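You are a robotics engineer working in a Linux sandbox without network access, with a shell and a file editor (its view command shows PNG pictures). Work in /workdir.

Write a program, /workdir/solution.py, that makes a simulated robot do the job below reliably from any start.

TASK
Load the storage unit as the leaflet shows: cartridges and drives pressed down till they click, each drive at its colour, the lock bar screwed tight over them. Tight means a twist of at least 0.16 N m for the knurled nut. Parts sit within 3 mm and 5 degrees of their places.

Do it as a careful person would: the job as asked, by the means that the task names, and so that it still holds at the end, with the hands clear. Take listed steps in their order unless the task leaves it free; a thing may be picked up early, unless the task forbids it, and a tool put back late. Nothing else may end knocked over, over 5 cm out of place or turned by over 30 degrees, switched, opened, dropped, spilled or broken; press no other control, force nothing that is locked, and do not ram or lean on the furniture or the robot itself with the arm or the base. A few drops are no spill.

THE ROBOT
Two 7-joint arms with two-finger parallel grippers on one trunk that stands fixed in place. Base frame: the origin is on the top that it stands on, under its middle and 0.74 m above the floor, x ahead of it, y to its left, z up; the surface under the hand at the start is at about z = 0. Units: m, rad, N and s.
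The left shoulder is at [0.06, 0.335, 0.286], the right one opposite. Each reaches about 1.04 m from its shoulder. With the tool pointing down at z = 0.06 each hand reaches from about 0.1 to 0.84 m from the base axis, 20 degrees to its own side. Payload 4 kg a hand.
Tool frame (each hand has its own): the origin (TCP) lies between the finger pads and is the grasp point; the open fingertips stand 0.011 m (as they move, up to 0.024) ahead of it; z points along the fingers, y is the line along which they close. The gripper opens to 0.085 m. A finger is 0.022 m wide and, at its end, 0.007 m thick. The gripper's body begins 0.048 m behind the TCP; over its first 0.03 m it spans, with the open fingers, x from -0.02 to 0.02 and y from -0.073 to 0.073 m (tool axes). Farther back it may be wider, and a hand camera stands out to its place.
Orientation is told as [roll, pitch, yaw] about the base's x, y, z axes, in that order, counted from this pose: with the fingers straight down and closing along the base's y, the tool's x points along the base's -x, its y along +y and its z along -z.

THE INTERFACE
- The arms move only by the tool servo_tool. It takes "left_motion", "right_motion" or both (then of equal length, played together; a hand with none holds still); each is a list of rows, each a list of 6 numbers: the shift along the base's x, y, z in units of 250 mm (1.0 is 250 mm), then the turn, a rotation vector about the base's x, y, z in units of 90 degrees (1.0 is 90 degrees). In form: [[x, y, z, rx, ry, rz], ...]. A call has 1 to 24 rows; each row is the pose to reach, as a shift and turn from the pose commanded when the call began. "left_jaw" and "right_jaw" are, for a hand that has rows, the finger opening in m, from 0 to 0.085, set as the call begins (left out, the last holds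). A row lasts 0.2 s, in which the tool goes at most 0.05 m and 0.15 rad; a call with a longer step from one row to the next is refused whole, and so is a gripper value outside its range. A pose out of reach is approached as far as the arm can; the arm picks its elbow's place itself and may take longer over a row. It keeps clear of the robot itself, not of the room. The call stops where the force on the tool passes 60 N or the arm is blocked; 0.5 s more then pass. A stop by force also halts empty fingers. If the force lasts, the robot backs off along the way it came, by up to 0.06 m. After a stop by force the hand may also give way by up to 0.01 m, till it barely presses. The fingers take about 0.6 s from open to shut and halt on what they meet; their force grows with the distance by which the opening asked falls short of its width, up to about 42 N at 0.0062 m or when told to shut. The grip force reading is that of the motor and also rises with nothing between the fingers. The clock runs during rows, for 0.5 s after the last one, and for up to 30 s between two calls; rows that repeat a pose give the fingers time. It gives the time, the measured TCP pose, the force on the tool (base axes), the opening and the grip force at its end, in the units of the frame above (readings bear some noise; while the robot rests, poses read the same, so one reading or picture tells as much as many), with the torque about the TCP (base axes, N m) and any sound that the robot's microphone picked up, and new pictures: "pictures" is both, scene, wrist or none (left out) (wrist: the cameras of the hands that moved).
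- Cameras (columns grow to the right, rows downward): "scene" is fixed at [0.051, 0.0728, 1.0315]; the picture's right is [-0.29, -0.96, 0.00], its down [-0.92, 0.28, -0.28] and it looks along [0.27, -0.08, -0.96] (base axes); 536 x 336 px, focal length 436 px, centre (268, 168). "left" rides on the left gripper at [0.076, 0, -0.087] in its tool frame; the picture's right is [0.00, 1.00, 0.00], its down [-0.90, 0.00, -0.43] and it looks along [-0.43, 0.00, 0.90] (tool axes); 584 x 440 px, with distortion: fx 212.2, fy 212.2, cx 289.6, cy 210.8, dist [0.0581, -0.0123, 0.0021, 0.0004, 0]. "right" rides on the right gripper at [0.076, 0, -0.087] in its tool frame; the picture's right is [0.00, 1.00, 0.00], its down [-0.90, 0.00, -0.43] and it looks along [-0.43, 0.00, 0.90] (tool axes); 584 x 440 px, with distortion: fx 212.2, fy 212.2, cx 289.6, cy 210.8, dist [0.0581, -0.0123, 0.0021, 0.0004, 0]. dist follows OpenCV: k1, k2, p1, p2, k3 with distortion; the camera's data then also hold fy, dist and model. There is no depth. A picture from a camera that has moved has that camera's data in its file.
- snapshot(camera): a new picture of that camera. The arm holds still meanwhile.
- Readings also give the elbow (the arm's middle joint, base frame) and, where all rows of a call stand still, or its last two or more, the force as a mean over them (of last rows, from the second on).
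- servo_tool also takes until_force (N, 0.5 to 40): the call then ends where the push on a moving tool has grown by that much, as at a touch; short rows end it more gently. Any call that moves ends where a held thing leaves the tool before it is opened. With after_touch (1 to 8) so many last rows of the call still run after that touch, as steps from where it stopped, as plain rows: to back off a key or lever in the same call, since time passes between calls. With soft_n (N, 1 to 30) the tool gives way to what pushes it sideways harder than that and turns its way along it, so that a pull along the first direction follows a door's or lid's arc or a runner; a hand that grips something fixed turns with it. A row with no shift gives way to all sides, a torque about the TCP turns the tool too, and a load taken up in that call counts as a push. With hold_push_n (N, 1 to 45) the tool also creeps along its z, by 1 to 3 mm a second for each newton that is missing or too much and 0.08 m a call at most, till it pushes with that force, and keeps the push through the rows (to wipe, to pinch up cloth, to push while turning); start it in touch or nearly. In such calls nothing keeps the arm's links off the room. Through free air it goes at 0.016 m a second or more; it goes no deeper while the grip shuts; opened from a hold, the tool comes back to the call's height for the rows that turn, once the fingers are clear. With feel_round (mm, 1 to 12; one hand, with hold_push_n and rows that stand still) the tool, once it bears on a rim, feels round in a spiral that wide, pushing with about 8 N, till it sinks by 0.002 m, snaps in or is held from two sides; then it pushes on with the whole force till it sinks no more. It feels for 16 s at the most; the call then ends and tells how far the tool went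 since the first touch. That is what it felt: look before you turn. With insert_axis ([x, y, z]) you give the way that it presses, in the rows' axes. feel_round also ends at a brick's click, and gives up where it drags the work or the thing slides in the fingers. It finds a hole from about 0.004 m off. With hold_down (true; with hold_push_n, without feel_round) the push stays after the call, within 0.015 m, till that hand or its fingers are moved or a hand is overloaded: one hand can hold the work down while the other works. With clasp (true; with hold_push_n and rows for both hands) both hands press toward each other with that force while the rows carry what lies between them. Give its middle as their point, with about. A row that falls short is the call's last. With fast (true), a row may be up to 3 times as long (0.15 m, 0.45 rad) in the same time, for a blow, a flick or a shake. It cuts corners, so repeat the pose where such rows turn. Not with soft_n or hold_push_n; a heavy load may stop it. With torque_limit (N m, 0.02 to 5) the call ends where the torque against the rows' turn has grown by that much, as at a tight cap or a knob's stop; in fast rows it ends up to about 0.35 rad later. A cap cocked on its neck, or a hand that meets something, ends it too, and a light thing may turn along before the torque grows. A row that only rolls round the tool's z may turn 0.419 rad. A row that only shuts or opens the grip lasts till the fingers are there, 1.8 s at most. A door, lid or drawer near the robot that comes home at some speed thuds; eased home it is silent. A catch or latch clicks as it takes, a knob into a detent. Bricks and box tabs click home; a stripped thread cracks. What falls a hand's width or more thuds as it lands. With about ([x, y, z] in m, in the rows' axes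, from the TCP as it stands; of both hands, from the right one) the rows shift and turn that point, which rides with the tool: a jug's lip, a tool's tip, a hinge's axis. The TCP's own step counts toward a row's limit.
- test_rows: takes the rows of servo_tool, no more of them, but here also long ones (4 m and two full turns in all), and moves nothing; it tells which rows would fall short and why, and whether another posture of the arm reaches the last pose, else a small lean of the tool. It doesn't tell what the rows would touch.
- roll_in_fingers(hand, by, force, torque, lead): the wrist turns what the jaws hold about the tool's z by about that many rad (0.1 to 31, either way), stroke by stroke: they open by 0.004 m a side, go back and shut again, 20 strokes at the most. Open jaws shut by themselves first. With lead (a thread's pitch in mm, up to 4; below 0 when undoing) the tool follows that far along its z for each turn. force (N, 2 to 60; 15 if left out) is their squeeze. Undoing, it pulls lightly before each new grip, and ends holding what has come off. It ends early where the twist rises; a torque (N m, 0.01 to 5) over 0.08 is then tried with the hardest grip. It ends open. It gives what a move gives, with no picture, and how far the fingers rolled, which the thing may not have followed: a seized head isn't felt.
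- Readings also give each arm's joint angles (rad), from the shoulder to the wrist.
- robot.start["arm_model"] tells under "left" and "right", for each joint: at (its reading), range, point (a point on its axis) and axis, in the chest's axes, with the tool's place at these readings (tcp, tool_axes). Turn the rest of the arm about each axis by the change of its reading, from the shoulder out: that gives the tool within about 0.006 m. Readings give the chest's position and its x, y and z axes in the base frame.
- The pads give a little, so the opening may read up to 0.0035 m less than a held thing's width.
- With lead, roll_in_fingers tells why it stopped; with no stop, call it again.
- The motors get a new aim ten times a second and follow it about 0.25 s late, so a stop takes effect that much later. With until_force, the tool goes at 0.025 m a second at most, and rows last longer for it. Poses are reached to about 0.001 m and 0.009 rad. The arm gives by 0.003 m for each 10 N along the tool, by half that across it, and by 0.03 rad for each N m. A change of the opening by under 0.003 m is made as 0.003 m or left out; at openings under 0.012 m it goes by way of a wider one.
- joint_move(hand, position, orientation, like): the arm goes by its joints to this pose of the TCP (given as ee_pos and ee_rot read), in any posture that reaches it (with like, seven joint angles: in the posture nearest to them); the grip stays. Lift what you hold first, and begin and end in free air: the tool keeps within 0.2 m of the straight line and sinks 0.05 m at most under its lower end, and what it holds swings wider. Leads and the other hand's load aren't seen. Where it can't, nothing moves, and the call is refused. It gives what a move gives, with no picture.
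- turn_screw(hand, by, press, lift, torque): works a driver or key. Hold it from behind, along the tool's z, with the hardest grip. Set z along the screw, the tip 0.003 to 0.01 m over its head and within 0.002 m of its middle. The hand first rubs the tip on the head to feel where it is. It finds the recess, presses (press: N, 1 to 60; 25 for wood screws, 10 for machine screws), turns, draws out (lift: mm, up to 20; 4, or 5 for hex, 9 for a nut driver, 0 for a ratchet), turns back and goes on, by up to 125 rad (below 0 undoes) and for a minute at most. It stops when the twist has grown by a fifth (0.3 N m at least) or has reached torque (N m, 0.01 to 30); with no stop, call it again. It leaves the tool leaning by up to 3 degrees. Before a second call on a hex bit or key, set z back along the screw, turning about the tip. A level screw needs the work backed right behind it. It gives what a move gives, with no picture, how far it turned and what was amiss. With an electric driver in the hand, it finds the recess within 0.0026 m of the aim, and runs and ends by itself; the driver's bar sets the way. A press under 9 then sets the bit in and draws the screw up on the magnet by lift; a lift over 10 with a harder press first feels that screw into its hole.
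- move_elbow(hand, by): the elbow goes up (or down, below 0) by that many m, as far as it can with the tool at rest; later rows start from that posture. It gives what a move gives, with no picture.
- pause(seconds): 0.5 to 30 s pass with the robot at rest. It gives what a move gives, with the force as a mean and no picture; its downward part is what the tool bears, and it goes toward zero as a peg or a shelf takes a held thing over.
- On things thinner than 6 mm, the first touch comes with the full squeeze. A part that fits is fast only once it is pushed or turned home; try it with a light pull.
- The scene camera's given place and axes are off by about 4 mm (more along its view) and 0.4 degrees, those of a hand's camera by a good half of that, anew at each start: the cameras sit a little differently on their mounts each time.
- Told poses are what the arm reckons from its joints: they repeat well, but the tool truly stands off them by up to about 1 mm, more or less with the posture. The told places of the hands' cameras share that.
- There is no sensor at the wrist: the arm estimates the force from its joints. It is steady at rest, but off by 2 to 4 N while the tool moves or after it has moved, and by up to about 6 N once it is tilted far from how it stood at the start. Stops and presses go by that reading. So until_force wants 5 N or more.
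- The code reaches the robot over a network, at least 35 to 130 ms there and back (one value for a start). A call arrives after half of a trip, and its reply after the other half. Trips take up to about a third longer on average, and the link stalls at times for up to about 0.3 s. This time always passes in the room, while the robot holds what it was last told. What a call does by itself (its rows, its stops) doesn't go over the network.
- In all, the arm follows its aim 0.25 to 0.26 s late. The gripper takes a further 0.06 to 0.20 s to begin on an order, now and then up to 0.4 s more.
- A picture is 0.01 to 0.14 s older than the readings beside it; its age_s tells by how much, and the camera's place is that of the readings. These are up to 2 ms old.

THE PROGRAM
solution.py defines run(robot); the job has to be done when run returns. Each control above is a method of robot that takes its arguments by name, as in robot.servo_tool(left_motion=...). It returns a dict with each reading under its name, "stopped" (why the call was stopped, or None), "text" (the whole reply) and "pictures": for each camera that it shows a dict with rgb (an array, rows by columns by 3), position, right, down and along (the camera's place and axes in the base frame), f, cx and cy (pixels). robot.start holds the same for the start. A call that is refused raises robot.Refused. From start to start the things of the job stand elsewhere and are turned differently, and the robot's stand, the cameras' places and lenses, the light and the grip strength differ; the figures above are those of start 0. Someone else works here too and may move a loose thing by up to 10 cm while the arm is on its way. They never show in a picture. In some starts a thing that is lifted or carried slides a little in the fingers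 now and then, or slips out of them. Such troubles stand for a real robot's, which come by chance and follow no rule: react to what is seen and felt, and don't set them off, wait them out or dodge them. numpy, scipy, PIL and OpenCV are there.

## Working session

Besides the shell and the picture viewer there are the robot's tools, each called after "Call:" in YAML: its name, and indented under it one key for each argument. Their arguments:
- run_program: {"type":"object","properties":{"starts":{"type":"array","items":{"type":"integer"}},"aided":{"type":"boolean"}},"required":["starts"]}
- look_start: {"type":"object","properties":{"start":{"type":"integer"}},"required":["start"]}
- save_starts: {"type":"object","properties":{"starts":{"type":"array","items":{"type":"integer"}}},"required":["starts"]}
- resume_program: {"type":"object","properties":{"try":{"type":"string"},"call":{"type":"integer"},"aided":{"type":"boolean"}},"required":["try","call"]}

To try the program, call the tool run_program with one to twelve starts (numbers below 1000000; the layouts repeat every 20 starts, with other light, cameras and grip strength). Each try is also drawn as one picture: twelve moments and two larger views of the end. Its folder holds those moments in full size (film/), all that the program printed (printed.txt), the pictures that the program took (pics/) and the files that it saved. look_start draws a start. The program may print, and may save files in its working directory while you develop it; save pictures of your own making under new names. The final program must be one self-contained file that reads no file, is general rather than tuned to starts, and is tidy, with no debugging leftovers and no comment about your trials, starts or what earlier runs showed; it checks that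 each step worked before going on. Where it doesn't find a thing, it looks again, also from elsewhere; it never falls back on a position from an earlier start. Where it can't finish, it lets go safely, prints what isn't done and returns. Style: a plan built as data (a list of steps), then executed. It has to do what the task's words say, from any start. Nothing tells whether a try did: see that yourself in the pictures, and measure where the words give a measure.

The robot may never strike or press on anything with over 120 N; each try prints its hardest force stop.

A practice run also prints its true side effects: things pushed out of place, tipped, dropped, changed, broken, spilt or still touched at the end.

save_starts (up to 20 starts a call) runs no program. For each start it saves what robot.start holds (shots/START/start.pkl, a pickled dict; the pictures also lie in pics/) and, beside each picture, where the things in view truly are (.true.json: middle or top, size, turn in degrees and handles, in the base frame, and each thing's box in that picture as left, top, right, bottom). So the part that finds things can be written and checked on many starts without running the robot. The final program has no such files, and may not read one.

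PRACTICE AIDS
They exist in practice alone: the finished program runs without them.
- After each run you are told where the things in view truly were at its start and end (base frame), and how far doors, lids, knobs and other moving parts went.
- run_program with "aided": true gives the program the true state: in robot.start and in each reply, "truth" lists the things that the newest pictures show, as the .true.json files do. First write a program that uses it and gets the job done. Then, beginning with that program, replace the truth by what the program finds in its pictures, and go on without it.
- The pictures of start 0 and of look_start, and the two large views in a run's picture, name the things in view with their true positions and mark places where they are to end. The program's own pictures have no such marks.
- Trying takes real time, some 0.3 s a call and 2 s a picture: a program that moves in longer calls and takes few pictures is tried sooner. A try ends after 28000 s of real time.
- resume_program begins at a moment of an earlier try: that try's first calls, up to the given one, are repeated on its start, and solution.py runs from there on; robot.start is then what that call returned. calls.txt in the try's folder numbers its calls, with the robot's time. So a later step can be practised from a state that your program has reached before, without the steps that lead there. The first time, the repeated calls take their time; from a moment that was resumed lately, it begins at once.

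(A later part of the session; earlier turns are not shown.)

```bash
cd /workdir; cat src/h_work.py
```

```text
# ---------------------------------------------------------------- the work

Step = namedtuple("Step", "part place joint")
Joint = namedtuple("Joint", "entry inside fasten")      # heights of the part's foot where it meets the case, and once it is in
TOUCH, ENTER, PRESSES = 8, 13, (30, 40)     # N
TWIST = 0.3                                 # N m
IN_HAND = np.array([6 * MM, 0.1 * MM, 6 * MM, 0.002, 0.15, 0.002])
ATTEMPTS = 6


class Hands:
    """Takes, carries, fits and fastens the parts."""

    def __init__(self, bench):
        self.bench = bench
        self.arm = None     # the arm at work
        self.part = None    # what it holds
        self.grip = None
        self.felt_empty = False     # the fingers have found nothing in the place that is being filled

    @property
    def held(self):
        return self.arm.tool @ inverse(self.grip.tool)

    def holding(self):
        """Tells whether the fingers still hold their part; if not, it is noted as missing."""
        if self.part and self.arm.gap < self.grip.width - 6 * MM:
            self.bench.failures[self.part, self.grip.kind[0] // 2] += 1
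            self.bench.lose(self.part, self.arm.tool[:3, 3])
            self.part = None
        return self.part is not None

    def check_hold(self):
        if not self.holding():
            raise Trouble("it slipped out of the fingers")

    def carry(self, tool, step=0.03):
        try:
            self.arm.go(tool, step)
        finally:
            self.check_hold()

    def approach(self, step):
        """Chooses a move and brings the hand over the part, till fresh pictures bear the move out."""
        bench, name, shape = self.bench, step.part, SHAPES[step.part]
        for _ in range(4):
            bench.locate(name)
            move = next((m for m in moves(bench, name, step.place) if bench.enter(m.arm, m.poses)), None)
            if move is None:
                bench.lose(name, bench.middle(name))
                raise Trouble("there is no way to take it as it lies")
            arm, grip, planned = move.arm, move.grip, bench.loose[name]
            log('move', name, arm.side, move.purpose, (move.goal[:3, 3], lean(move.goal)) if move.purpose != 'fit' else '', grip.kind, grip.merit, grip.opening, grip.tool[:3, 3] * 1e3, 'lift', move.poses[2][2, 3])
            views = [arm.look(jaw=FULL_OPENING)]
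            arm.go(self.hover(name, grip))
            views.append(arm.look())
            bench.refresh(views, bench.near(bench.middle(name)))
            if name in bench.loose and not differ(shape, bench.loose[name], planned, 8 * MM, 10):
                bench.loose[name] = shape.like(bench.loose[name], planned)
                hand = gripper_points(grip.opening, grip.width)
                if clearance(hand, bench.loose[name] @ grip.tool, bench.things(name))[0] > LEAST_ROOM / 2:
                    return move
        raise Trouble("the pictures of it don't agree")

    def hover(self, name, grip):
        """The pose over a grip in which the open hand is well above the part and its neighbours."""
        tool = self.bench.loose[name] @ grip.tool
        poses = [shifted(tool, lift * EZ) for lift in np.arange(0.03, 0.3, 0.01)]
        room = clearance(gripper_points(FULL_OPENING, grip.width), poses, self.bench.things(), 0.015)
        top = apply(self.bench.loose[name], SHAPES[name].corners())[:, 2].max()
        return next((T for T, r in zip(poses, room) if r > 0.012 and T[2, 3] > top + 0.04), poses[-1])

    def reach(self, name, arm, grip):
        """Lowers the fingers to a grip. Tells whether they got there."""
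        tool = self.bench.loose[name] @ grip.tool
        arm.settle(raised(tool, arm.tool[2, 3]), jaw=grip.opening)
        met = arm.touch(tool, TOUCH)
        log('reach', met, (arm.tool[:3, 3] - tool[:3, 3]) * 1e3)
        return not met or apart(arm.tool, tool)[0] < 2 * MM

    def take(self, name, arm, grip):
        reached = self.reach(name, arm, grip)
        if reached:
            arm.jaw(grip.width - 10 * MM)
        log('gap', arm.gap * 1e3, grip.width * 1e3)
        if not reached or not -5 * MM < arm.gap - grip.width < 3 * MM:
            arm.jaw(grip.opening)
            self.bench.failures[name, grip.kind[0] // 2] += 2
            self.bench.lose(name, self.bench.middle(name))
            raise Trouble("the fingers didn't close on it" if reached else "the fingers met something")
        self.arm, self.part, self.grip = arm, name, grip
        del self.bench.loose[name]

    def shove(self, name, move):
        """Pushes a part along with the shut fingers. Where it ends up has to be seen."""
        arm, shift = move.arm, (move.poses[2] - move.poses[1])[:3, 3]
        reached = self.reach(name, arm, move.grip)
        self.bench.lose(name, apply(move.goal, SHAPES[name].middle))
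        if not reached:
            raise Trouble("the fingers met something")
        met = arm.touch(shifted(arm.tool, shift), TOUCH)
        log('shoved', met, shift * 1e3, (arm.tool - move.poses[1])[:3, 3] * 1e3)
        arm.go(shifted(arm.tool, -5 * MM * unit(shift)))
        arm.go(shifted(arm.tool, 0.03 * EZ), 0.01)

    def bring_over(self, goal):
        poses = route(SHAPES[self.part], self.grip, self.arm.tool, goal @ self.grip.tool, self.bench.things())
        if poses is None:
            raise Trouble("its way is barred")
        self.carry(shifted(self.arm.tool, 0.02 * EZ), 0.01)
        self.carry(poses[1])
        self.carry(poses[2])

    def slides(self):
        """Poses to which the held part may have slid or turned between the pads."""
        closing = self.arm.tool[:3, 1]
        aside = unit(np.cross(closing, EZ))
        down = np.cross(closing, aside)
        pads = apply(self.arm.tool, PAD + fingertip(self.grip.width) * EZ)
        yield self.held
        for a, b, pitch in itertools.product((-8, 0, 8), range(-7, 43, 7), (-0.4, -0.2, 0, 0.2, 0.4)):
            T = twisted(self.held, np.r_[(a * aside + b * down) * MM, pitch * closing], apply(self.arm.tool, 8 * MM * EZ))
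            if clearance(pads, np.eye(4), [(SHAPES[self.part], T)])[0] < 0:
                yield T

    def measure_hold(self, view):
        """Fits the held part to a picture, since it may have turned or slid in the fingers."""
        shape, things, axes = SHAPES[self.part], self.bench.things(), self.arm.tool[:3, :3]
        best = fit([view], shape, self.held, things, IN_HAND, axes)
        if best[1] < 0.8:
            slid = max((fit([view], shape, T, things, IN_HAND, axes) for T in self.slides()), key=lambda f: f[1])
            best = slid if slid[1] > best[1] + 0.1 else best
        log('hold', self.part, (inverse(self.arm.tool) @ best[0] - inverse(self.grip.tool))[:3, 3] * 1e3, np.degrees(axes.T @ rotation_between(self.held, best[0])), best[1])
        if best[1] > 0.4:
            self.grip = self.grip._replace(tool=inverse(best[0]) @ self.arm.tool)

    def release(self):
        """Opens the fingers and lifts them off the part."""
        self.part = None
        self.arm.jaw(self.grip.opening)
        self.arm.go(shifted(self.arm.tool, 0.03 * EZ), 0.01)

    def set_down(self, goal):
        name = self.part
        self.bring_over(goal)
        self.measure_hold(self.arm.look())
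        self.carry(raised(goal @ self.grip.tool, self.arm.tool[2, 3]))
        self.carry(raised(goal @ self.grip.tool, min(self.arm.tool[2, 3], (goal @ self.grip.tool)[2, 3] + 0.04)))
        self.arm.touch(shifted(goal @ self.grip.tool, -0.01 * EZ), TOUCH - 2)
        self.check_hold()
        log('set down', (self.held[:3, 3] - goal[:3, 3]) * 1e3)
        self.release()
        self.bench.loose[name] = goal

    def aim(self, step, place):
        """Holds the part just over its place, by pictures that show both the part and the case."""
        bench, arm = self.bench, self.arm
        for looks in range(6):
            view = arm.look()
            self.measure_hold(view)
            bench.loose[self.part] = self.held
            try:
                bench.track_case([view])
            finally:
                del bench.loose[self.part]
            target = raised(bench.case @ place, step.joint.entry + 8 * MM) @ self.grip.tool
            inside = raised(bench.case @ place, step.joint.inside) @ self.grip.tool
            if lean(inside) < 180 - MOST_LEAN or clearance(gripper_points(self.grip.opening, self.grip.width), inside, bench.things())[0] < 0:
                raise Trouble("it has turned too far in the fingers")
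            distance, degrees = apart(arm.tool, target)
            log('aim', distance * 1e3, degrees)
            if degrees > 5 or np.linalg.norm((arm.tool - target)[:2, 3]) > 5 * MM:
                self.bring_over(bench.case @ place)
                continue
            self.carry(raised(target, arm.tool[2, 3]))
            arm.settle(target)
            self.check_hold()
            if looks and distance < 1.5 * MM and degrees < 1.5:
                return

    def insert(self, step, goal):
        bench, arm = self.bench, self.arm
        place = inverse(bench.case) @ goal
        self.bring_over(goal)
        for _ in range(3):
            self.aim(step, place)
            over, bottom = arm.tool, shifted(bench.case @ place, -3 * MM * EZ) @ self.grip.tool
            arm.touch(bottom, ENTER)
            log('lowered', (inverse(bench.case) @ self.held)[:3, 3] * 1e3, arm.sounds)
            if self.holding() and (inverse(bench.case) @ self.held)[2, 3] > step.joint.inside:
                arm.servo([arm.tool] * 3, hold_push_n=10, feel_round=3, insert_axis=[0, 0, -1])
                arm.touch(pose(np.r_[arm.tool[:2, 3], bottom[2, 3]], arm.tool[:3, :3]), TOUCH)
                log('felt', (inverse(bench.case) @ self.held)[:3, 3] * 1e3, arm.sounds)
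            self.check_hold()
            if (inverse(bench.case) @ self.held)[2, 3] < step.joint.inside:
                bench.fitted[step.part] = pose((*step.place[:2, 3], (inverse(bench.case) @ self.held)[2, 3]))
                return self.release()
            self.carry(raised(arm.tool, over[2, 3]), 0.01)
        raise Trouble("it doesn't go in")

    def place(self, step):
        """Brings a loose part into its place, by way of a free spot if it can't be taken straight."""
        for _ in range(5):
            move = self.approach(step)
            if move.purpose == "shove":
                self.shove(step.part, move)
                continue
            self.take(step.part, move.arm, move.grip)
            if move.purpose == "fit":
                self.felt_empty = False
                return self.insert(step, move.goal)
            self.set_down(move.goal)
        raise Trouble("it doesn't stay upright")

    def stand_over(self, step, arms):
        """Brings the first of the arms that reaches it over a part in the case, and looks at the case from there."""
        bench, top = self.bench, step.place[:3, 3] + SHAPES[step.part].high[2] * EZ
        for arm in arms:
            work = bench.case @ tool_down(top, arm.sign * 90)
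            if bench.enter(arm, [raised(work), work]):
                arm.go(shifted(work, 0.06 * EZ), jaw=FULL_OPENING)
                bench.track_case([arm.look()])
                return arm
        raise Trouble("no hand reaches its place")

    def press(self, step, forces=PRESSES):
        """Presses a part down with the shut fingertips, harder if it hasn't clicked, and feels its height."""
        bench = self.bench
        arm = self.stand_over(step, bench.nearest_arms(apply(bench.case, step.place[:3, 3])))
        above = tool_down((SHAPES[step.part].high[2] + fingertip(0)) * EZ, arm.sign * 90)
        home = bench.case @ step.place @ above
        arm.jaw(0)
        arm.settle(shifted(bench.case @ bench.fitted[step.part] @ above, 8 * MM * EZ))
        for force in forces:
            arm.touch(shifted(home, -0.025 * EZ), force)
            short = arm.tool[2, 3] - home[2, 3]
            log('pressed', force, short * 1e3, [a.sounds for a in bench.arms])
            arm.go(shifted(arm.tool, 0.02 * EZ))
            self.felt_empty = short < -5 * MM
            if self.felt_empty or short < 3 * MM and any("snap" in each.sounds for each in bench.arms):
                break
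        if abs(short) > 3 * MM:
            raise Trouble("it hasn't gone home")

    def seat(self, step):
        """Makes sure that the bar lies on the posts' shoulders."""
        self.press(step, [ENTER])

    def screw(self, step):
        """Rolls a nut down its stud till the twist is reached and a second try doesn't turn it on."""
        bench, width = self.bench, 2 * SHAPES[step.part].high[0]
        arm = self.stand_over(step, bench.arms)
        work = bench.case @ step.place @ tool_down((5 * MM + fingertip(width)) * EZ, arm.sign * 90)
        arm.settle(shifted(work, 0.02 * EZ), jaw=width + 12 * MM)
        if arm.touch(work, TOUCH):
            raise Trouble("the fingers met something")
        sunk, stops = 0, 0
        while stops < 2 and sunk < STUD_TOP - step.place[2, 3] + 1 * MM:
            arm.settle(raised(arm.tool, work[2, 3]))
            reply = arm.call(arm.robot.roll_in_fingers, hand=arm.side, by=15, torque=TWIST, lead=THREAD_PITCH)
            log('roll', reply.get("fingers rolled"), reply["stopped"], (arm.tool - work)[:3, 3] * 1e3, reply[arm.side + "_joint angles"], reply[arm.side + "_ft_torque"], arm.sounds)
            sunk += max(reply["fingers rolled"], 1) / (2 * np.pi) * THREAD_PITCH * MM
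            stops = 0 if "rose to the torque" not in reply["text"] else 1 + stops * (reply["fingers rolled"] < 0.5)
        arm.go(shifted(arm.tool, 0.03 * EZ), 0.01)
        if stops < 2 or sunk < (bench.fitted[step.part] - step.place)[2, 3] - 2.5 * MM:
            raise Trouble("it isn't tight on the bar")

    def let_go(self):
        """Puts down whatever is held, on a free spot if it can, and lifts the hands."""
        bench = self.bench
        if self.holding():
            name, arm, shape = self.part, self.arm, SHAPES[self.part]
            resting = max(restings(shape, [self.grip]), key=lambda r: r[0], default=(0, 0, np.eye(4)))[2]
            for goal in set_downs(bench, arm, name, self.grip, resting, bench.free_spots(name, arm.tool[:3, 3])):
                poses = route(shape, self.grip, arm.tool, goal @ self.grip.tool, bench.things())
                if poses and arm.can_follow(poses):
                    with contextlib.suppress(Trouble):
                        self.set_down(goal)
                    break
        if self.holding():
            self.arm.touch(shifted(self.arm.tool, -self.arm.tool[2, 3] * EZ), TOUCH)
            bench.lose(self.part, self.arm.tool[:3, 3])
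            self.release()
        for arm in bench.arms:
            arm.rise()

    def take_stock(self, step):
        """Looks whether a part is in its place after all, or no longer."""
        bench = self.bench
        if step.part in bench.fitted:
            bench.lose(step.part, apply(bench.case, step.place[:3, 3]))
        views = bench.regain_case()
        if step.part in bench.lost and not self.felt_empty:
            height = bench.height_in_place(step.part, step.place, views)
            if height is not None:
                bench.fitted[step.part] = shifted(step.place, height * EZ)
                del bench.lost[step.part]

    def withdraw(self):
        """Lets go and parks both hands, as far as that can be done."""
        for action in (self.let_go, *(arm.park for arm in self.bench.arms)):
            try:
                action()
            except Trouble as trouble:
                print(f"withdrawing: {trouble}")

    def carry_out(self, step):
        """Does one step, looking again and trying again after each trouble. Tells whether it is done."""
        for arm in self.bench.arms:
            arm.sounds = ""
        self.felt_empty = False
        for attempt in range(ATTEMPTS):
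            try:
                if attempt:
                    self.let_go()
                    self.take_stock(step)
                if step.part not in self.bench.fitted:
                    self.place(step)
                step.joint.fasten(self, step)
                self.bench.fitted[step.part] = step.place
                return True
            except Trouble as trouble:
                print(f"{step.part}: {trouble}")
        return False


PLUGGED = Joint(CASE_TOP, CASE_TOP - 0.04, Hands.press)
LAID = Joint(STUD_TOP, SHOULDER + 4 * MM, Hands.seat)
SCREWED = Joint(STUD_TOP, STUD_TOP - 1 * MM, Hands.screw)


def make_plan(bay_colours):
    """The leaflet's steps in their order, with each part's place in the case's frame."""
    plugs = [*CARTRIDGE_BAYS.items(), *zip(bay_colours, DRIVE_BAYS)]
    return [*(Step(name, pose((0, y * MM, SEAT)), PLUGGED) for name, y in plugs),
            Step("bar", pose((0, 0, SHOULDER)), LAID),
            *(Step(f"nut {i}", pose((0, y * MM, SHOULDER + BAR_HEIGHT)), SCREWED) for i, y in enumerate(POSTS, 1))]


def survey(bench):
    """Finds everything on the table. Gives the colours of the drive bays."""
    for _ in range(3):
        try:
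            views = bench.survey_case()
            colours = bench.bay_colours()
            bench.survey_parts(views)
            return colours
        except Trouble as trouble:
            print(f"survey: {trouble}")
    raise Trouble("the case can't be made out")


def amiss(bench, steps):
    """The parts of these steps that a last look doesn't show in their places."""
    views = bench.regain_case()
    heights = [bench.height_in_place(step.part, step.place, views) for step in steps]
    return [step.part for step, height in zip(steps, heights) if height is None or abs(height) > 3 * MM]


def run(robot):
    warnings.filterwarnings("ignore", "Gimbal lock")
    hands = Hands(Bench(robot))
    undone = ["the whole job"]
    try:
        plan = make_plan(survey(hands.bench))
        done = list(itertools.takewhile(hands.carry_out, plan))
        undone = [step.part for step in plan[len(done):]]
        hands.let_go()
        undone = amiss(hands.bench, plan[:len(done)]) + undone
    except Trouble as trouble:
        print(f"stopped: {trouble}")
    hands.withdraw()
    print("Not done: " + ", ".join(undone) if undone else "Done: every part is in its place, latched and screwed tight.")
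```

```bash
cd /workdir; cat src/c_vision.py
```

```text
# ---------------------------------------------------------------- vision

class Camera:
    """A hand camera: its lens, and its place on the tool, which is measured on the case."""

    def __init__(self, picture, tool):
        told = pose(picture["position"], np.c_[picture["right"], picture["down"], picture["along"]])
        self.mount = inverse(tool) @ told
        self.mount[:3, :3] = Rotation.from_matrix(self.mount[:3, :3]).as_matrix()
        self.focal = np.array([picture["f"], picture.get("fy", picture["f"])])
        self.centre = np.array([picture["cx"], picture["cy"]]) - 0.5
        self.dist = np.array(picture.get("dist", np.zeros(5)), float)
        self.size = np.array(picture["rgb"].shape[1::-1])
        # Searches work on maps of half the picture's size, without its distortion.
        self.lens = np.r_[np.c_[np.diag(self.focal), self.centre] / 2, [EZ]]
        u, v = np.meshgrid(*[np.arange(n // 2) + 0.5 for n in self.size])
        self.rays = np.dstack([u, v, np.ones_like(u)]) @ np.linalg.inv(self.lens).T

    def project(self, points):
        depth = np.maximum(points[..., 2], 1e-3)
        x, y = np.clip(points[..., 0] / depth, -2, 2), np.clip(points[..., 1] / depth, -2, 2)
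        k1, k2, p1, p2, k3 = self.dist.tolist()
        r2 = x * x + y * y
        gain = 1 + r2 * (k1 + r2 * (k2 + r2 * k3))
        bent = np.stack([x * gain + 2 * p1 * x * y + p2 * (r2 + 2 * x * x),
                         y * gain + p1 * (r2 + 2 * y * y) + 2 * p2 * x * y], -1)
        return bent * self.focal + self.centre


def ramp(x, zero, one):
    return np.clip((x - zero) / (one - zero), 0, 1)


HUES = {"red": -31, "orange": -57, "yellow": -83, "green": -168, "blue": 121}      # degrees


def memberships(rgb, board):
    """How well each pixel fits each of COLOURS (0 to 1), judged against the board's own colour."""
    r, g, b = np.moveaxis(np.log((rgb + 8) / (board + 8)), -1, 0)
    light, blue, red = (r + g + b) / 3, b - (r + g) / 2, r - g
    drab = ramp(np.abs(red + 0.03), 0.22, 0.13) * ramp(np.abs(blue - 0.1), 0.3, 0.2)
    neutral, black = drab * ramp(blue, 0.02, 0.06), drab * ramp(light, -0.8, -1.1)
    dark, glare = np.maximum(black, neutral * ramp(light, -0.1, -0.3)), ramp(rgb.min(-1), 235, 250)
    found = {"dark": dark, "speck": dark, "grey": np.max([black, neutral, glare], axis=0),
             "white": np.maximum(neutral * ramp(light, -0.9, -0.6), glare)}
    tint = red + 0.06 + 1j * (blue - 0.17)
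    vivid = ramp(np.abs(tint), 0.28, 0.45) * ramp(light, -1.7, -1.35)
    for name, hue in HUES.items():
        found[name] = vivid * ramp(np.abs(np.angle(tint / np.exp(1j * np.radians(hue)), deg=True)), 16, 10)
    return np.stack([found.get(colour, np.full(light.shape, 0.5)) for colour in COLOURS])


def blurred(image, sigma):
    return cv2.GaussianBlur(image, (0, 0), sigma)


def grown(mask, pixels):
    return cv2.dilate(mask.astype(np.uint8), np.ones((2 * pixels + 1,) * 2, np.uint8)) > 0


class View:
    """A picture together with the pose of the hand that took it."""

    def __init__(self, camera, rgb, tool, opening):
        self.camera, self.tool, self.opening = camera, tool, opening
        self.rgb = np.asarray(rgb, np.float32)
        self.hand = (gripper_shape(opening), tool)

    @property
    def eye(self):
        return self.tool @ self.camera.mount

    def project(self, points):
        return self.camera.project(apply(inverse(self.eye), points))

    def sample(self, pixels):
        pixels = pixels.astype(np.float32)
        return cv2.remap(self.rgb, pixels[..., 0], pixels[..., 1], cv2.INTER_CUBIC, borderMode=cv2.BORDER_REPLICATE)

    def shrunk(self, image):
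        """A full-size image as a map."""
        u, v = np.moveaxis(self.camera.project(self.camera.rays).astype(np.float32), -1, 0)
        return cv2.remap(blurred(image, 0.7), u, v, cv2.INTER_LINEAR, borderMode=cv2.BORDER_REPLICATE)

    def expected(self, things):
        """Maps of the depth and the colour of the known things. Outside the picture the depth is 0."""
        rays = self.camera.rays.reshape(-1, 3) @ self.eye[:3, :3].T
        depth, colour = np.full(len(rays), 9, np.float32), np.zeros(len(rays), int)
        for shape, T in things + [self.hand]:
            origin, local = apply(inverse(T), self.eye[:3, 3]), rays @ T[:3, :3]
            hit = np.flatnonzero(ray_depth(origin, local, np.array([[shape.low, shape.high]]), MM)[0] < depth)
            depths = ray_depth(origin, local[hit], shape.boxes, MM / 2)
            colour[hit] = np.where(depths.min(0) < depth[hit], np.take(shape.colours, depths.argmin(0)), colour[hit])
            depth[hit] = np.minimum(depth[hit], depths.min(0))
        pixels = self.camera.project(self.camera.rays)
        inside = np.pad(((pixels > 0) & (pixels < self.camera.size - 1)).all(-1)[1:-1, 1:-1], 1)
        return depth.reshape(inside.shape) * inside, colour.reshape(inside.shape) * inside

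    def board_colour(self, behind):
        """The colour of the board; if its place isn't known yet, that of the most beige of the bright pixels."""
        small, on_board = self.shrunk(self.rgb), behind == COLOURS.index("board")
        if on_board.sum() > 200:
            return np.median(small[on_board], axis=0)
        bright = small[small.mean(-1) > np.percentile(small.mean(-1), 55)]
        blueness = bright[:, 2] / (bright[:, :2].mean(1) + 1)
        return np.median(bright[blueness < np.percentile(blueness, 35)], axis=0)

    def new_colours(self, behind):
        """Per colour a map of what speaks for (+1) or against (-1) a new thing of it."""
        small = self.shrunk(self.rgb)
        maps = 2 * memberships(small, self.board_colour(behind)) - 1
        light = small.mean(-1) + 8
        stands_out = ramp(np.abs(np.log(light / cv2.medianBlur(light.clip(0, 255).astype(np.uint8), 61))), 0.12, 0.3)
        filled = cv2.morphologyEx(light, cv2.MORPH_CLOSE, cv2.getStructuringElement(cv2.MORPH_ELLIPSE, (21, 21)))
        unknown, on_table = grown(behind == 0, 3), grown(behind == COLOURS.index("table"), 1)
        for i, name in enumerate(COLOURS):
            if name in HUES:
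                most = np.where(grown(behind == i, 1), 0, np.where(unknown, 0.6, 1))
            else:
                unlike = {"white": ["dark"], "speck": ["white"]}.get(name, []) + ["board", "table"]
                most = 1.0 - (unknown | grown(~np.isin(behind, [COLOURS.index(other) for other in unlike]), 1))
            if name in ("grey", "white"):
                most = np.where(on_table, most * stands_out, most)
            if name == "speck":
                most *= ramp(filled / light, 1.3, 1.8)
            maps[i] = np.minimum(maps[i], most)
        return maps.astype(np.float32)

    def new_edges(self, depth):
        """A map of the edges that the known things don't account for: cosine and sine of twice their angle, strength."""
        smooth = blurred(self.rgb, 0.8)
        doubled = -((cv2.Sobel(smooth, -1, 1, 0) + 1j * cv2.Sobel(smooth, -1, 0, 1)) ** 2).sum(-1)
        strength = (cv2.Canny(smooth.astype(np.uint8), 10, 10, L2gradient=True) > 0) * ramp(np.abs(doubled) ** 0.5, 15, 45)
        field = np.dstack([np.cos(np.angle(doubled)), np.sin(np.angle(doubled)), np.ones_like(strength)]) * strength[..., None]
        known = np.abs(cv2.Laplacian(1 / (depth + 0.01), -1)) > 0.01
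        return self.shrunk(field.astype(np.float32)) * ~known[..., None]

    def edge_points(self, shape, T, things):
        """The points and tangents of the edges that this picture should show."""
        eye = apply(inverse(T), self.eye[:3, 3])
        edges = shape.edges
        sight = unit(eye - edges[:, :3])
        facing = np.sort([(edges[:, 6:9] * sight).sum(1), (edges[:, 9:12] * sight).sum(1)], axis=0)
        edges = edges[(facing[1] > 0.04) & ((facing[0] < 0) | (facing[0] > 0.1))]
        for foot, top, radius, solid in shape.cylinders:
            towards = (eye - foot) * (1, 1, 0)
            if np.linalg.norm(towards) > 1.5 * radius:
                for s in (1, -1):
                    out = turn(EZ, s * np.degrees(np.arccos(radius / np.linalg.norm(towards)))) @ unit(towards)
                    line = np.linspace(foot, top, 7)[1:-1] + radius * out
                    edges = np.vstack([edges, np.c_[line, np.tile([*EZ, *out, *out, solid], (5, 1))]])
        own = edges[:, 12] == np.arange(len(shape.boxes))[:, None]
        seen = (own | (ray_depth(edges[:, :3], eye - edges[:, :3], shape.boxes, -MM / 4) > 1)).all(0)
        points, tangents = apply(T, edges[seen, :3]), edges[seen, 3:6] @ T[:3, :3].T
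        pixels = self.project(points)
        seen = ((pixels > 6) & (pixels < self.camera.size - 6)).all(1)
        camera = self.eye[:3, 3]
        clear = points + 3 * MM * unit(camera - points)
        for other, at in things + [self.hand]:
            start, eye = (clear - at[:3, 3]) @ at[:3, :3], (camera - at[:3, 3]) @ at[:3, :3]
            span = np.vstack([start, eye])
            between = ((other.boxes[:, 0] < span.max(0) + MM) & (other.boxes[:, 1] > span.min(0) - MM)).all(1)
            if between.any():
                seen &= (ray_depth(start, eye - start, other.boxes[between], MM / 2) > 1).all(0)
        return points[seen], tangents[seen]

    def edge_offsets(self, points, tangents, reach):
        """For each edge point: its normal in the picture, the way to the edge along it, and its contrast."""
        pixels = self.project(points)
        along = unit(self.project(points + MM * tangents) - pixels)
        normals = along[:, ::-1] * (-1, 1)
        steps = np.arange(-reach - 1, reach + 1.01, 0.25)
        line = pixels[:, None] + steps[:, None] * normals[:, None]
        profile = sum(self.sample(line + k * along[:, None]) for k in (-1, 0, 1)) / 3
        slope, steps = np.linalg.norm(profile[:, 4:] - profile[:, :-4], axis=2), steps[3:-3]
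        before, here, after = slope[:, :-2], slope[:, 1:-1], slope[:, 2:]
        peaks = (here >= before) & (here > after)
        best = (peaks * np.sqrt(here) * np.exp(-0.5 * (steps / (0.7 * reach)) ** 2)).argmax(1)
        before, here, after, peak = (v[np.arange(len(points)), best] for v in (before, here, after, peaks))
        offsets = steps[best] + np.clip(0.125 * (before - after) / (before - 2 * here + after - 1e-6), -0.2, 0.2)
        return normals, offsets, here * peak


FREE = np.array([8 * MM] * 3 + [0.15] * 3)
LEANING = np.array([8 * MM, 8 * MM, 0.2 * MM, 0.15, 0.15, 0.15])
UPRIGHT = np.array([8 * MM] * 3 + [1e-5, 1e-5, 0.15])
RESTING = np.array([8 * MM, 8 * MM, 1e-5, 1e-5, 1e-5, 0.15])


def fit(views, shape, T, things, slack, axes=np.eye(3), reaches=(4, 3, 2, 1.5, 1.5), calibrate=False):
    """Moves a pose till the thing's edges lie on the pictures' edges.

    `slack` is how far it may be off along and about `axes`. With `calibrate` the camera's
    place on the tool is fitted too. Gives the pose and the share of edges that were found.
    """
    frame = np.kron(np.eye(2), axes)
    stiffness = np.diag(1 / np.r_[slack, [4 * MM] * 3, [0.01] * 3 if calibrate else [1.0] * 3] ** 2)
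    moved, support = np.zeros(12), 0.0
    for reach in reaches:
        rows, offsets, contrasts, about = [], [], [], apply(T, shape.middle)
        for view in views:
            points, tangents = view.edge_points(shape, T, things)
            if len(points):
                normals, offset, contrast = view.edge_offsets(points, tangents, reach)
                pixels = view.project(points)
                pull = np.stack([((view.project(points + 1e-5 * e) - pixels) * normals).sum(1) / 1e-5
                                 for e in np.eye(3)], 1)
                on_thing = np.c_[pull, np.cross(points - about, pull)] @ frame
                on_eye = -np.c_[pull, np.cross(points - view.eye[:3, 3], pull)] @ np.kron(np.eye(2), view.tool[:3, :3])
                rows.append(np.c_[on_thing, on_eye * calibrate])
                offsets.append(offset)
                contrasts.append(contrast)
        if sum(map(len, rows)) < 15:
            return T, 0.0
        rows, offsets, contrasts = np.vstack(rows), np.concatenate(offsets), np.concatenate(contrasts)
        trust, step = ramp(contrasts, 5, 25), np.zeros(12)
        for _ in range(4):
            weights = trust / (1 + ((offsets - rows @ step) / (0.3 * reach)) ** 2)
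            step = np.linalg.solve(rows.T * weights @ rows + stiffness, rows.T * weights @ offsets - stiffness @ moved)
        moved += step
        T = twisted(T, frame @ step[:6], about)
        if calibrate:
            camera = views[0].camera
            camera.mount = twisted(camera.mount, step[6:], camera.mount[:3, 3])
        support = np.mean((contrasts > 8) & (np.abs(offsets - rows @ step) < 0.9))
    return T, support


class Clues:
    """Scores poses of a thing by how well its colours and edges match what is new in some pictures."""

    def __init__(self, views, shape, things):
        self.shape, self.views = shape, views
        self.skin = shape.skin[shape.skin[:, 7] > 0].astype(np.float32)
        self.edges = shape.edges[::1 + len(shape.edges) // 130].astype(np.float32)
        self.depths, behind = zip(*(view.expected(things) for view in views))
        self.colours = [view.new_colours(known) for view, known in zip(views, behind)]
        self.fields = [view.new_edges(depth) for view, depth in zip(views, self.depths)]
        self.spread_out = functools.cache(self.spread_out)

    def spread_out(self, index, spread):
        """One picture's maps, with colours and edges reaching `spread` pixels farther, for rough poses."""
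        reach = np.ones((2 * (spread // 2) + 1,) * 2)
        colours = np.array([blurred(cv2.dilate(m, reach), 0.6 + spread / 3) for m in self.colours[index]])
        sigma = 0.6 + spread / 2
        field = blurred(self.fields[index], sigma) * 5 * np.hypot(sigma, 0.5)
        return colours, field[..., 0] / np.maximum(field[..., 2], 1), field[..., 1] / np.maximum(field[..., 2], 1)

    def sighted(self, index, poses, points):
        """Where the points of a thing in these poses fall on a map, and whether known things leave them in sight."""
        view, depth = self.views[index], self.depths[index]
        rows = np.hstack(view.camera.lens @ inverse(view.eye)[:3] @ poses).reshape(-1, 4).astype(np.float32)
        x, y, z = (rows @ np.c_[points, np.ones(len(points))].astype(np.float32).T).reshape(3, len(poses), -1)
        z = np.maximum(z, 0.02)
        u, v = np.clip(x / z, 0, depth.shape[1] - 1), np.clip(y / z, 0, depth.shape[0] - 1)
        cells = v.astype(np.int32) * depth.shape[1] + u.astype(np.int32)
        return cells, z < depth.take(cells) + 6 * MM, u, v

    def facing(self, index, poses, points, normals):
        eyes = np.einsum("pij,pi->pj", poses[:, :3, :3], self.views[index].eye[:3, 3] - poses[:, :3, 3])
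        distances = np.linalg.norm(eyes - self.shape.middle, axis=1, keepdims=True)
        return (eyes.astype(np.float32) @ normals.T - (points * normals).sum(1)) / distances.astype(np.float32)

    def painted(self, index, poses, spread):
        """For each point of the skin: how its colour matches, and how much of it shows."""
        skin, colours = self.skin, self.spread_out(index, spread)[0]
        cells, shown, _, _ = self.sighted(index, poses, skin[:, :3])
        areas = np.maximum(self.facing(index, poses, skin[:, :3], skin[:, 3:6]), 0) * shown * skin[:, 6]
        return colours.take(cells + skin[:, 7].astype(np.int32) * colours[0].size), areas

    def outlined(self, index, poses, spread):
        """For each point of the edges: how well the picture has an edge there that runs the same way."""
        points, (_, cosines, sines) = self.edges[:, :3], self.spread_out(index, spread)
        cells, shown, u, v = self.sighted(index, poses, points)
        _, _, u2, v2 = self.sighted(index, poses, points + np.float32(2 * MM) * self.edges[:, 3:6])
        shown &= np.maximum(*(self.facing(index, poses, points, self.edges[:, i:i + 3]) for i in (6, 9))) > 0.1
        du, dv = u2 - u, v2 - v
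        return shown * (cosines.take(cells) * (du * du - dv * dv) + sines.take(cells) * 2 * du * dv) / (du * du + dv * dv + 0.02)

    def __call__(self, poses, spread=0):
        total = np.zeros(len(poses))
        for index, first in itertools.product(range(len(self.views)), range(0, len(poses), 100)):
            some = poses[first:first + 100]
            match, areas = self.painted(index, some, spread)
            total[first:first + 100] += 4 * (match * areas).sum(1) / self.skin[:, 6].sum()
            total[first:first + 100] += EDGE_WEIGHT * self.outlined(index, some, spread).mean(1)
        return total / len(self.views)

    def identity(self, T):
        """How well the thing's most telling colour shows where it should, from -1 to 1."""
        match, areas = np.hstack([self.painted(index, T[None], 2) for index in range(len(self.views))])
        areas = areas * (self.skin[:, 7] == self.skin[:, 7].max())
        return (match * areas).sum() / (areas.sum() + 50 * MM * MM)

    def likely(self, spots, count):
        """Those of the spots around which the pictures show most of the thing's most telling colour."""
        total = np.zeros(len(spots))
        low, high = self.shape.telling()
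        for index, maps in enumerate(self.colours):
            match, sigma = maps[int(self.skin[:, 7].max())], 130 * (high - low).min()
            votes = blurred(np.maximum(match, 0.1 * match + 0.1), sigma) - 0.5 * blurred(np.maximum(match, 0), 3 * sigma)
            nearer = spots + (high - low).max() / 2 * unit(self.views[index].eye[:3, 3] - spots)
            cells, shown, _, _ = self.sighted(index, np.eye(4)[None], nearer.astype(np.float32))
            total += (votes.take(cells) * shown)[0]
        return spots[np.argsort(0.3 * spots[:, 2] - total)[:count]]

    def climb(self, poses, slack, spread=0, rounds=8, count=80):
        """A random search around each of some poses, in ever smaller steps."""
        for scale in 0.75 ** np.arange(rounds):
            size = (len(poses), count, 6)
            twists = CHANCE.normal(size=size) * slack * scale * (CHANCE.random(size) < 0.4)
            twists[:, 0] = 0
            tries, twists = np.repeat(np.array(poses), count, axis=0), twists.reshape(-1, 6)
            pivots = tries[:, :3, :3] @ CHANCE.choice(self.edges[:, :3], len(tries))[..., None]
            turns = Rotation.from_rotvec(twists[:, 3:]).as_matrix()
            tries[:, :3, 3] += twists[:, :3] + (pivots - turns @ pivots)[..., 0]
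            tries[:, :3, :3] = turns @ tries[:, :3, :3]
            poses = tries[self(tries, spread).reshape(size[:2]).argmax(1) + count * np.arange(len(poses))]
        return poses

    def best(self, poses, count, spread=0):
        """The best of some poses, leaving out those that are much like a better one."""
        chosen = []
        for T in poses[np.argsort(-self(poses, spread))[:1000]]:
            if len(chosen) < count and all(differ(self.shape, T, other, 0.012, 22) for other in chosen):
                chosen.append(T)
        return chosen


CHANCE = np.random.default_rng(0)
EDGE_WEIGHT = 3.5
Sighting = namedtuple("Sighting", "pose support flat")
LEAST_SUPPORT = 0.5
LEANINGS = (*(turn(EX, a) for a in (20, 45, 70, 110, 135, 160)), *(turn(EY, a) for a in (30, 60, 120, 150)))
SKEWS = tuple(turn(EX, a) @ turn(EZ, b) for a in (30, 60, 90, 120, 150) for b in (35, -35, 65, -65))


def lowest(shape, T):
    return apply(T, shape.hull())[:, 2].min()


def settled(shape, T, things):
    """The nearest pose that rests flat on what is under it, or None if T clearly leans or hovers."""
    up = T[2, :3]
    axis = np.eye(3)[np.abs(up).argmax()] * np.sign(up[np.abs(up).argmax()])
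    if shape.round and abs(up[2]) < 0.7:
        axis = unit(up * (1, 1, 0))
    if angle(up, axis) > (40 if shape.round else 20):
        return None
    R = swing(T[:3, :3] @ axis, EZ) @ T[:3, :3]
    T = pose(apply(T, shape.middle) - R @ shape.middle, R)
    foot, floors = lowest(shape, T), floor_under(apply(T, shape.hull()), things).round(4)
    for level in sorted(np.unique(floors), key=lambda level: abs(level - foot)):
        borne = (shape.hull()[floors == level] - shape.middle) @ R[:2].T @ spokes(16)[:, :2].T
        if abs(level - foot) < 10 * MM and borne.max(0).min() > -2 * MM:
            return shifted(T, (level - foot) * EZ)
    return None


def bearing(shape, T, things):
    """T raised or lowered a little, so that it just bears on something."""
    poses = [shifted(T, lift * MM * EZ) for lift in np.arange(-12, 12, 0.5)]
    under = [(other, at) for other, at in things if other.firm or clearance(shape.hull(), poses, [(other, at)]).max() > 0]
    room = clearance(shape.hull(), poses, under)
    return poses[np.argmax(room >= min(0, room.max()) - 0.5 * MM)]


def free_fit(views, shape, T, things):
    """The edge fit of a thing that may be turned any way, begun anew nearby while it fits only fairly."""
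    middle = apply(T, shape.middle)
    # A round thing looks much the same when it is tilted to the other side of the line of sight.
    starts = [T] + [twisted(T, np.r_[0, 0, 0, 0.55 * axis], middle) for axis in spokes(6) if shape.round]
    best = max((fit(views, shape, start, things, FREE) for start in starts), key=lambda f: f[1])
    for _ in range(0 if shape.round else 8):
        if 0.4 < best[1] < 0.85:
            start = twisted(best[0], CHANCE.normal(size=6) * FREE / 4, middle)
            best = max(best, fit(views, shape, start, things, FREE), key=lambda f: f[1])
    return best


def refine(views, shape, T, things):
    """The edge fit of a loose thing. It is taken to rest flat unless leaning fits clearly better."""
    options = []
    for way_up in (T, T @ overturned(shape.high[2] / MM)) if shape.round else (T,):
        free, support = free_fit(views, shape, way_up, things)
        options.append((0, Sighting(free, support, False)))
        leaning = free
        for _ in range(2):
            leaning, support = fit(views, shape, bearing(shape, leaning, things), things, LEANING, reaches=(3, 2, 1.5))
        options.append((0.05, Sighting(leaning, support, False)))
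        for start in (way_up, free):
            flat = settled(shape, start, things)
            if flat is not None:
                # An overturned nut shows all the edges of an upright one, and its collar besides.
                bonus = 0.16 + 0.12 * (shape.round and lean(flat) > 135)
                options.append((bonus, Sighting(*fit(views, shape, flat, things, RESTING), True)))
    poses = np.array([sighting.pose for _, sighting in options])
    sunk = -clearance(shape.hull(), poses, [(other, at) for other, at in things if other.firm]) / MM
    sunk[clearance(shape.middle[None], poses, things) < 0] = 99
    merits = [bonus + sighting.support - 0.05 * max(0, mm - 1) - (mm > 3) for (bonus, sighting), mm in zip(options, sunk)]
    return options[np.argmax(merits)][1] if max(merits) > 0 else Sighting(T, 0.0, False)


def laid_out(shape, rest, anchors, count):
    """Poses in which a thing, turned as `rest` and to any side, has its telling colour at some of the anchors."""
    batches, odds = [], 1 / (np.arange(len(anchors)) + count / 3)
    for yaw in np.arange(0, 360 if abs(rest[2, 2]) < 0.99 else 1 if shape.round else 180, 15):
        chosen = CHANCE.choice(anchors, min(count, len(anchors)), replace=False, p=odds / odds.sum())
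        batch = np.tile(pose(axes=turn(EZ, yaw) @ rest), (len(chosen), 1, 1))
        batch[:, :3, 3] = chosen - batch[0, :3, :3] @ shape.telling().mean(0)
        batches.append(batch)
    return np.concatenate(batches)


def resting_guesses(clues, spots):
    """Poses that rest flat on the spots."""
    shape, batches = clues.shape, []
    for rest in shape.rests:
        height = -lowest(shape, pose(-rest @ shape.telling().mean(0), rest))
        count = 4000 if shape.round and abs(rest[2, 2]) > 0.99 else 150
        batches.append(laid_out(shape, rest, clues.likely(spots + height * EZ, count), count))
    rough = clues.best(np.concatenate(batches), 30, 2)
    return clues.best(clues.climb(clues.climb(rough, RESTING, 2, 4, 40), RESTING / 3, 0, 4, 40), 6)


def leaning_guesses(clues, spots):
    """Poses that are turned any way, anywhere over the spots."""
    shape = clues.shape
    heights = np.arange(7 * MM, CASE_TOP + 0.05 + np.ptp(shape.corners(), axis=0).max(), 7 * MM)
    anchors = clues.likely(np.vstack([spots * (1, 1, 0) + z * EZ for z in heights]), 600)
    turns = LEANINGS if shape.round else LEANINGS + SKEWS
    rough = clues.best(np.concatenate([laid_out(shape, rest, anchors, 100) for rest in shape.rests + turns]), 40, 3)
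    wide = FREE * (1, 1, 1, 1.5, 1.5, 1.5)
    return clues.best(clues.climb(clues.best(clues.climb(rough, wide, 2, 6), 15, 1), wide / 2, 0, 10), 6)


def search(views, shape, things, spots):
    """Looks for a loose thing that lies or leans on the given spots of floor. Gives its pose, or None."""
    clues, found = Clues(views, shape, things), []
    for guesses in (resting_guesses, leaning_guesses):
        poses = np.array(guesses(clues, spots))
        if not shape.round:
            poses = np.r_[poses, poses @ overturned(shape.high[2] / MM)]
        scores = clues(poses, 1)
        for T in poses[scores > max(0.15, scores.max() / 2)]:
            sighting = refine(views, shape, T, things)
            score, identity = clues(sighting.pose[None])[0], clues.identity(sighting.pose)
            support = sighting.support - 0.1 * (not sighting.flat)
            log('guess', guesses.__name__, apply(sighting.pose, shape.middle), lean(sighting.pose), sighting.flat, sighting.support, score, identity)
            if support > (LEAST_SUPPORT if identity > 0.4 else 0.7) and score > 0.2 and identity > -0.4:
                found.append((score / 3 + support, sighting.pose))
                if sighting.flat and support > 0.85 and identity > 0.4:
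                    return sighting.pose
    return max(found, key=lambda f: f[0], default=(0, None))[1]


def differ(shape, A, B, distance, degrees):
    A = shape.like(A, B)
    return np.linalg.norm(apply(A, shape.middle) - apply(B, shape.middle)) > distance or apart(A, B)[1] > degrees


def fit_case(views, shape, T, things, slack):
    """The edge fit of the case, also begun a little aside, since its bays look alike."""
    best = fit(views, shape, T, things, slack, reaches=(5, 4, 3, 2, 1.5))
    for _ in range(3):
        if best[1] > 0.85:
            break
        starts = [shifted(best[0], (x * MM, y * MM, 0)) for x in (-9, 0, 9) for y in (-24, -12, 0, 12, 24)]
        found = max((fit(views, shape, start, things, slack, reaches=(6, 4, 3, 2, 1.5)) for start in starts), key=lambda f: f[1])
        if found[1] < best[1] + 0.01:
            break
        best = found
    return best


def find_case(views):
    """The case as the large dark block with bays in its top. Gives its pose and edge support."""
    clues = Clues(views, SHAPES["case"], [(SHAPES[name], np.eye(4)) for name in ("table", "trunk")])
    grid = itertools.product(np.arange(0.18, 0.56, 0.02), np.arange(-0.36, 0.3, 0.02), range(-40, 41, 10))
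    poses = np.array([pose((x, y, 0), turn(EZ, yaw)) for x, y, yaw in grid])
    guesses = clues.best(clues.climb(clues.climb(clues.best(poses, 12, 4), RESTING, 3), RESTING / 2, 1), 3)
    return max((fit_case(views, SHAPES["case"], T, [], UPRIGHT) for T in guesses), key=lambda f: f[1])


def calibrate(views, T, things):
    """Measures where the camera sits on the tool, from views of the case with the hand turned differently."""
    singly = [fit_case([view], SHAPES["case"], T, things, UPRIGHT)[0] for view in views]
    rows = np.vstack([np.c_[np.eye(2), -view.tool[:2, :2]] for view in views])
    solution = np.linalg.lstsq(rows, np.concatenate([S[:2, 3] for S in singly]), rcond=None)[0]
    camera = views[0].camera
    camera.mount = shifted(camera.mount, (*solution[2:], np.mean([S[2, 3] for S in singly])))
    return fit(views, SHAPES["case"], pose((*solution[:2], 0), singly[0][:3, :3]), things, RESTING,
               reaches=(3, 3, 2, 2, 1.5, 1.5), calibrate=True)


def read_labels(view, case, things):
    """The colours of the drive bays' labels on the case's front, in the order of DRIVE_BAYS; None if unclear."""
    patches = np.array([[(-52, y + dy, z) for dy in (-4, 0, 4) for z in (72, 75)] for y in DRIVE_BAYS]) * MM
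    board = view.board_colour(view.expected(things)[1])
    votes = memberships(view.sample(view.project(apply(case, patches))).clip(0), board).mean(-1)
    votes = votes[[COLOURS.index(colour) for colour in DRIVES]]
    order = [DRIVES[i] for i in votes.argmax(0)]
    return order if votes.max(0).min() > 0.3 and len(set(order)) == len(DRIVES) else None
```

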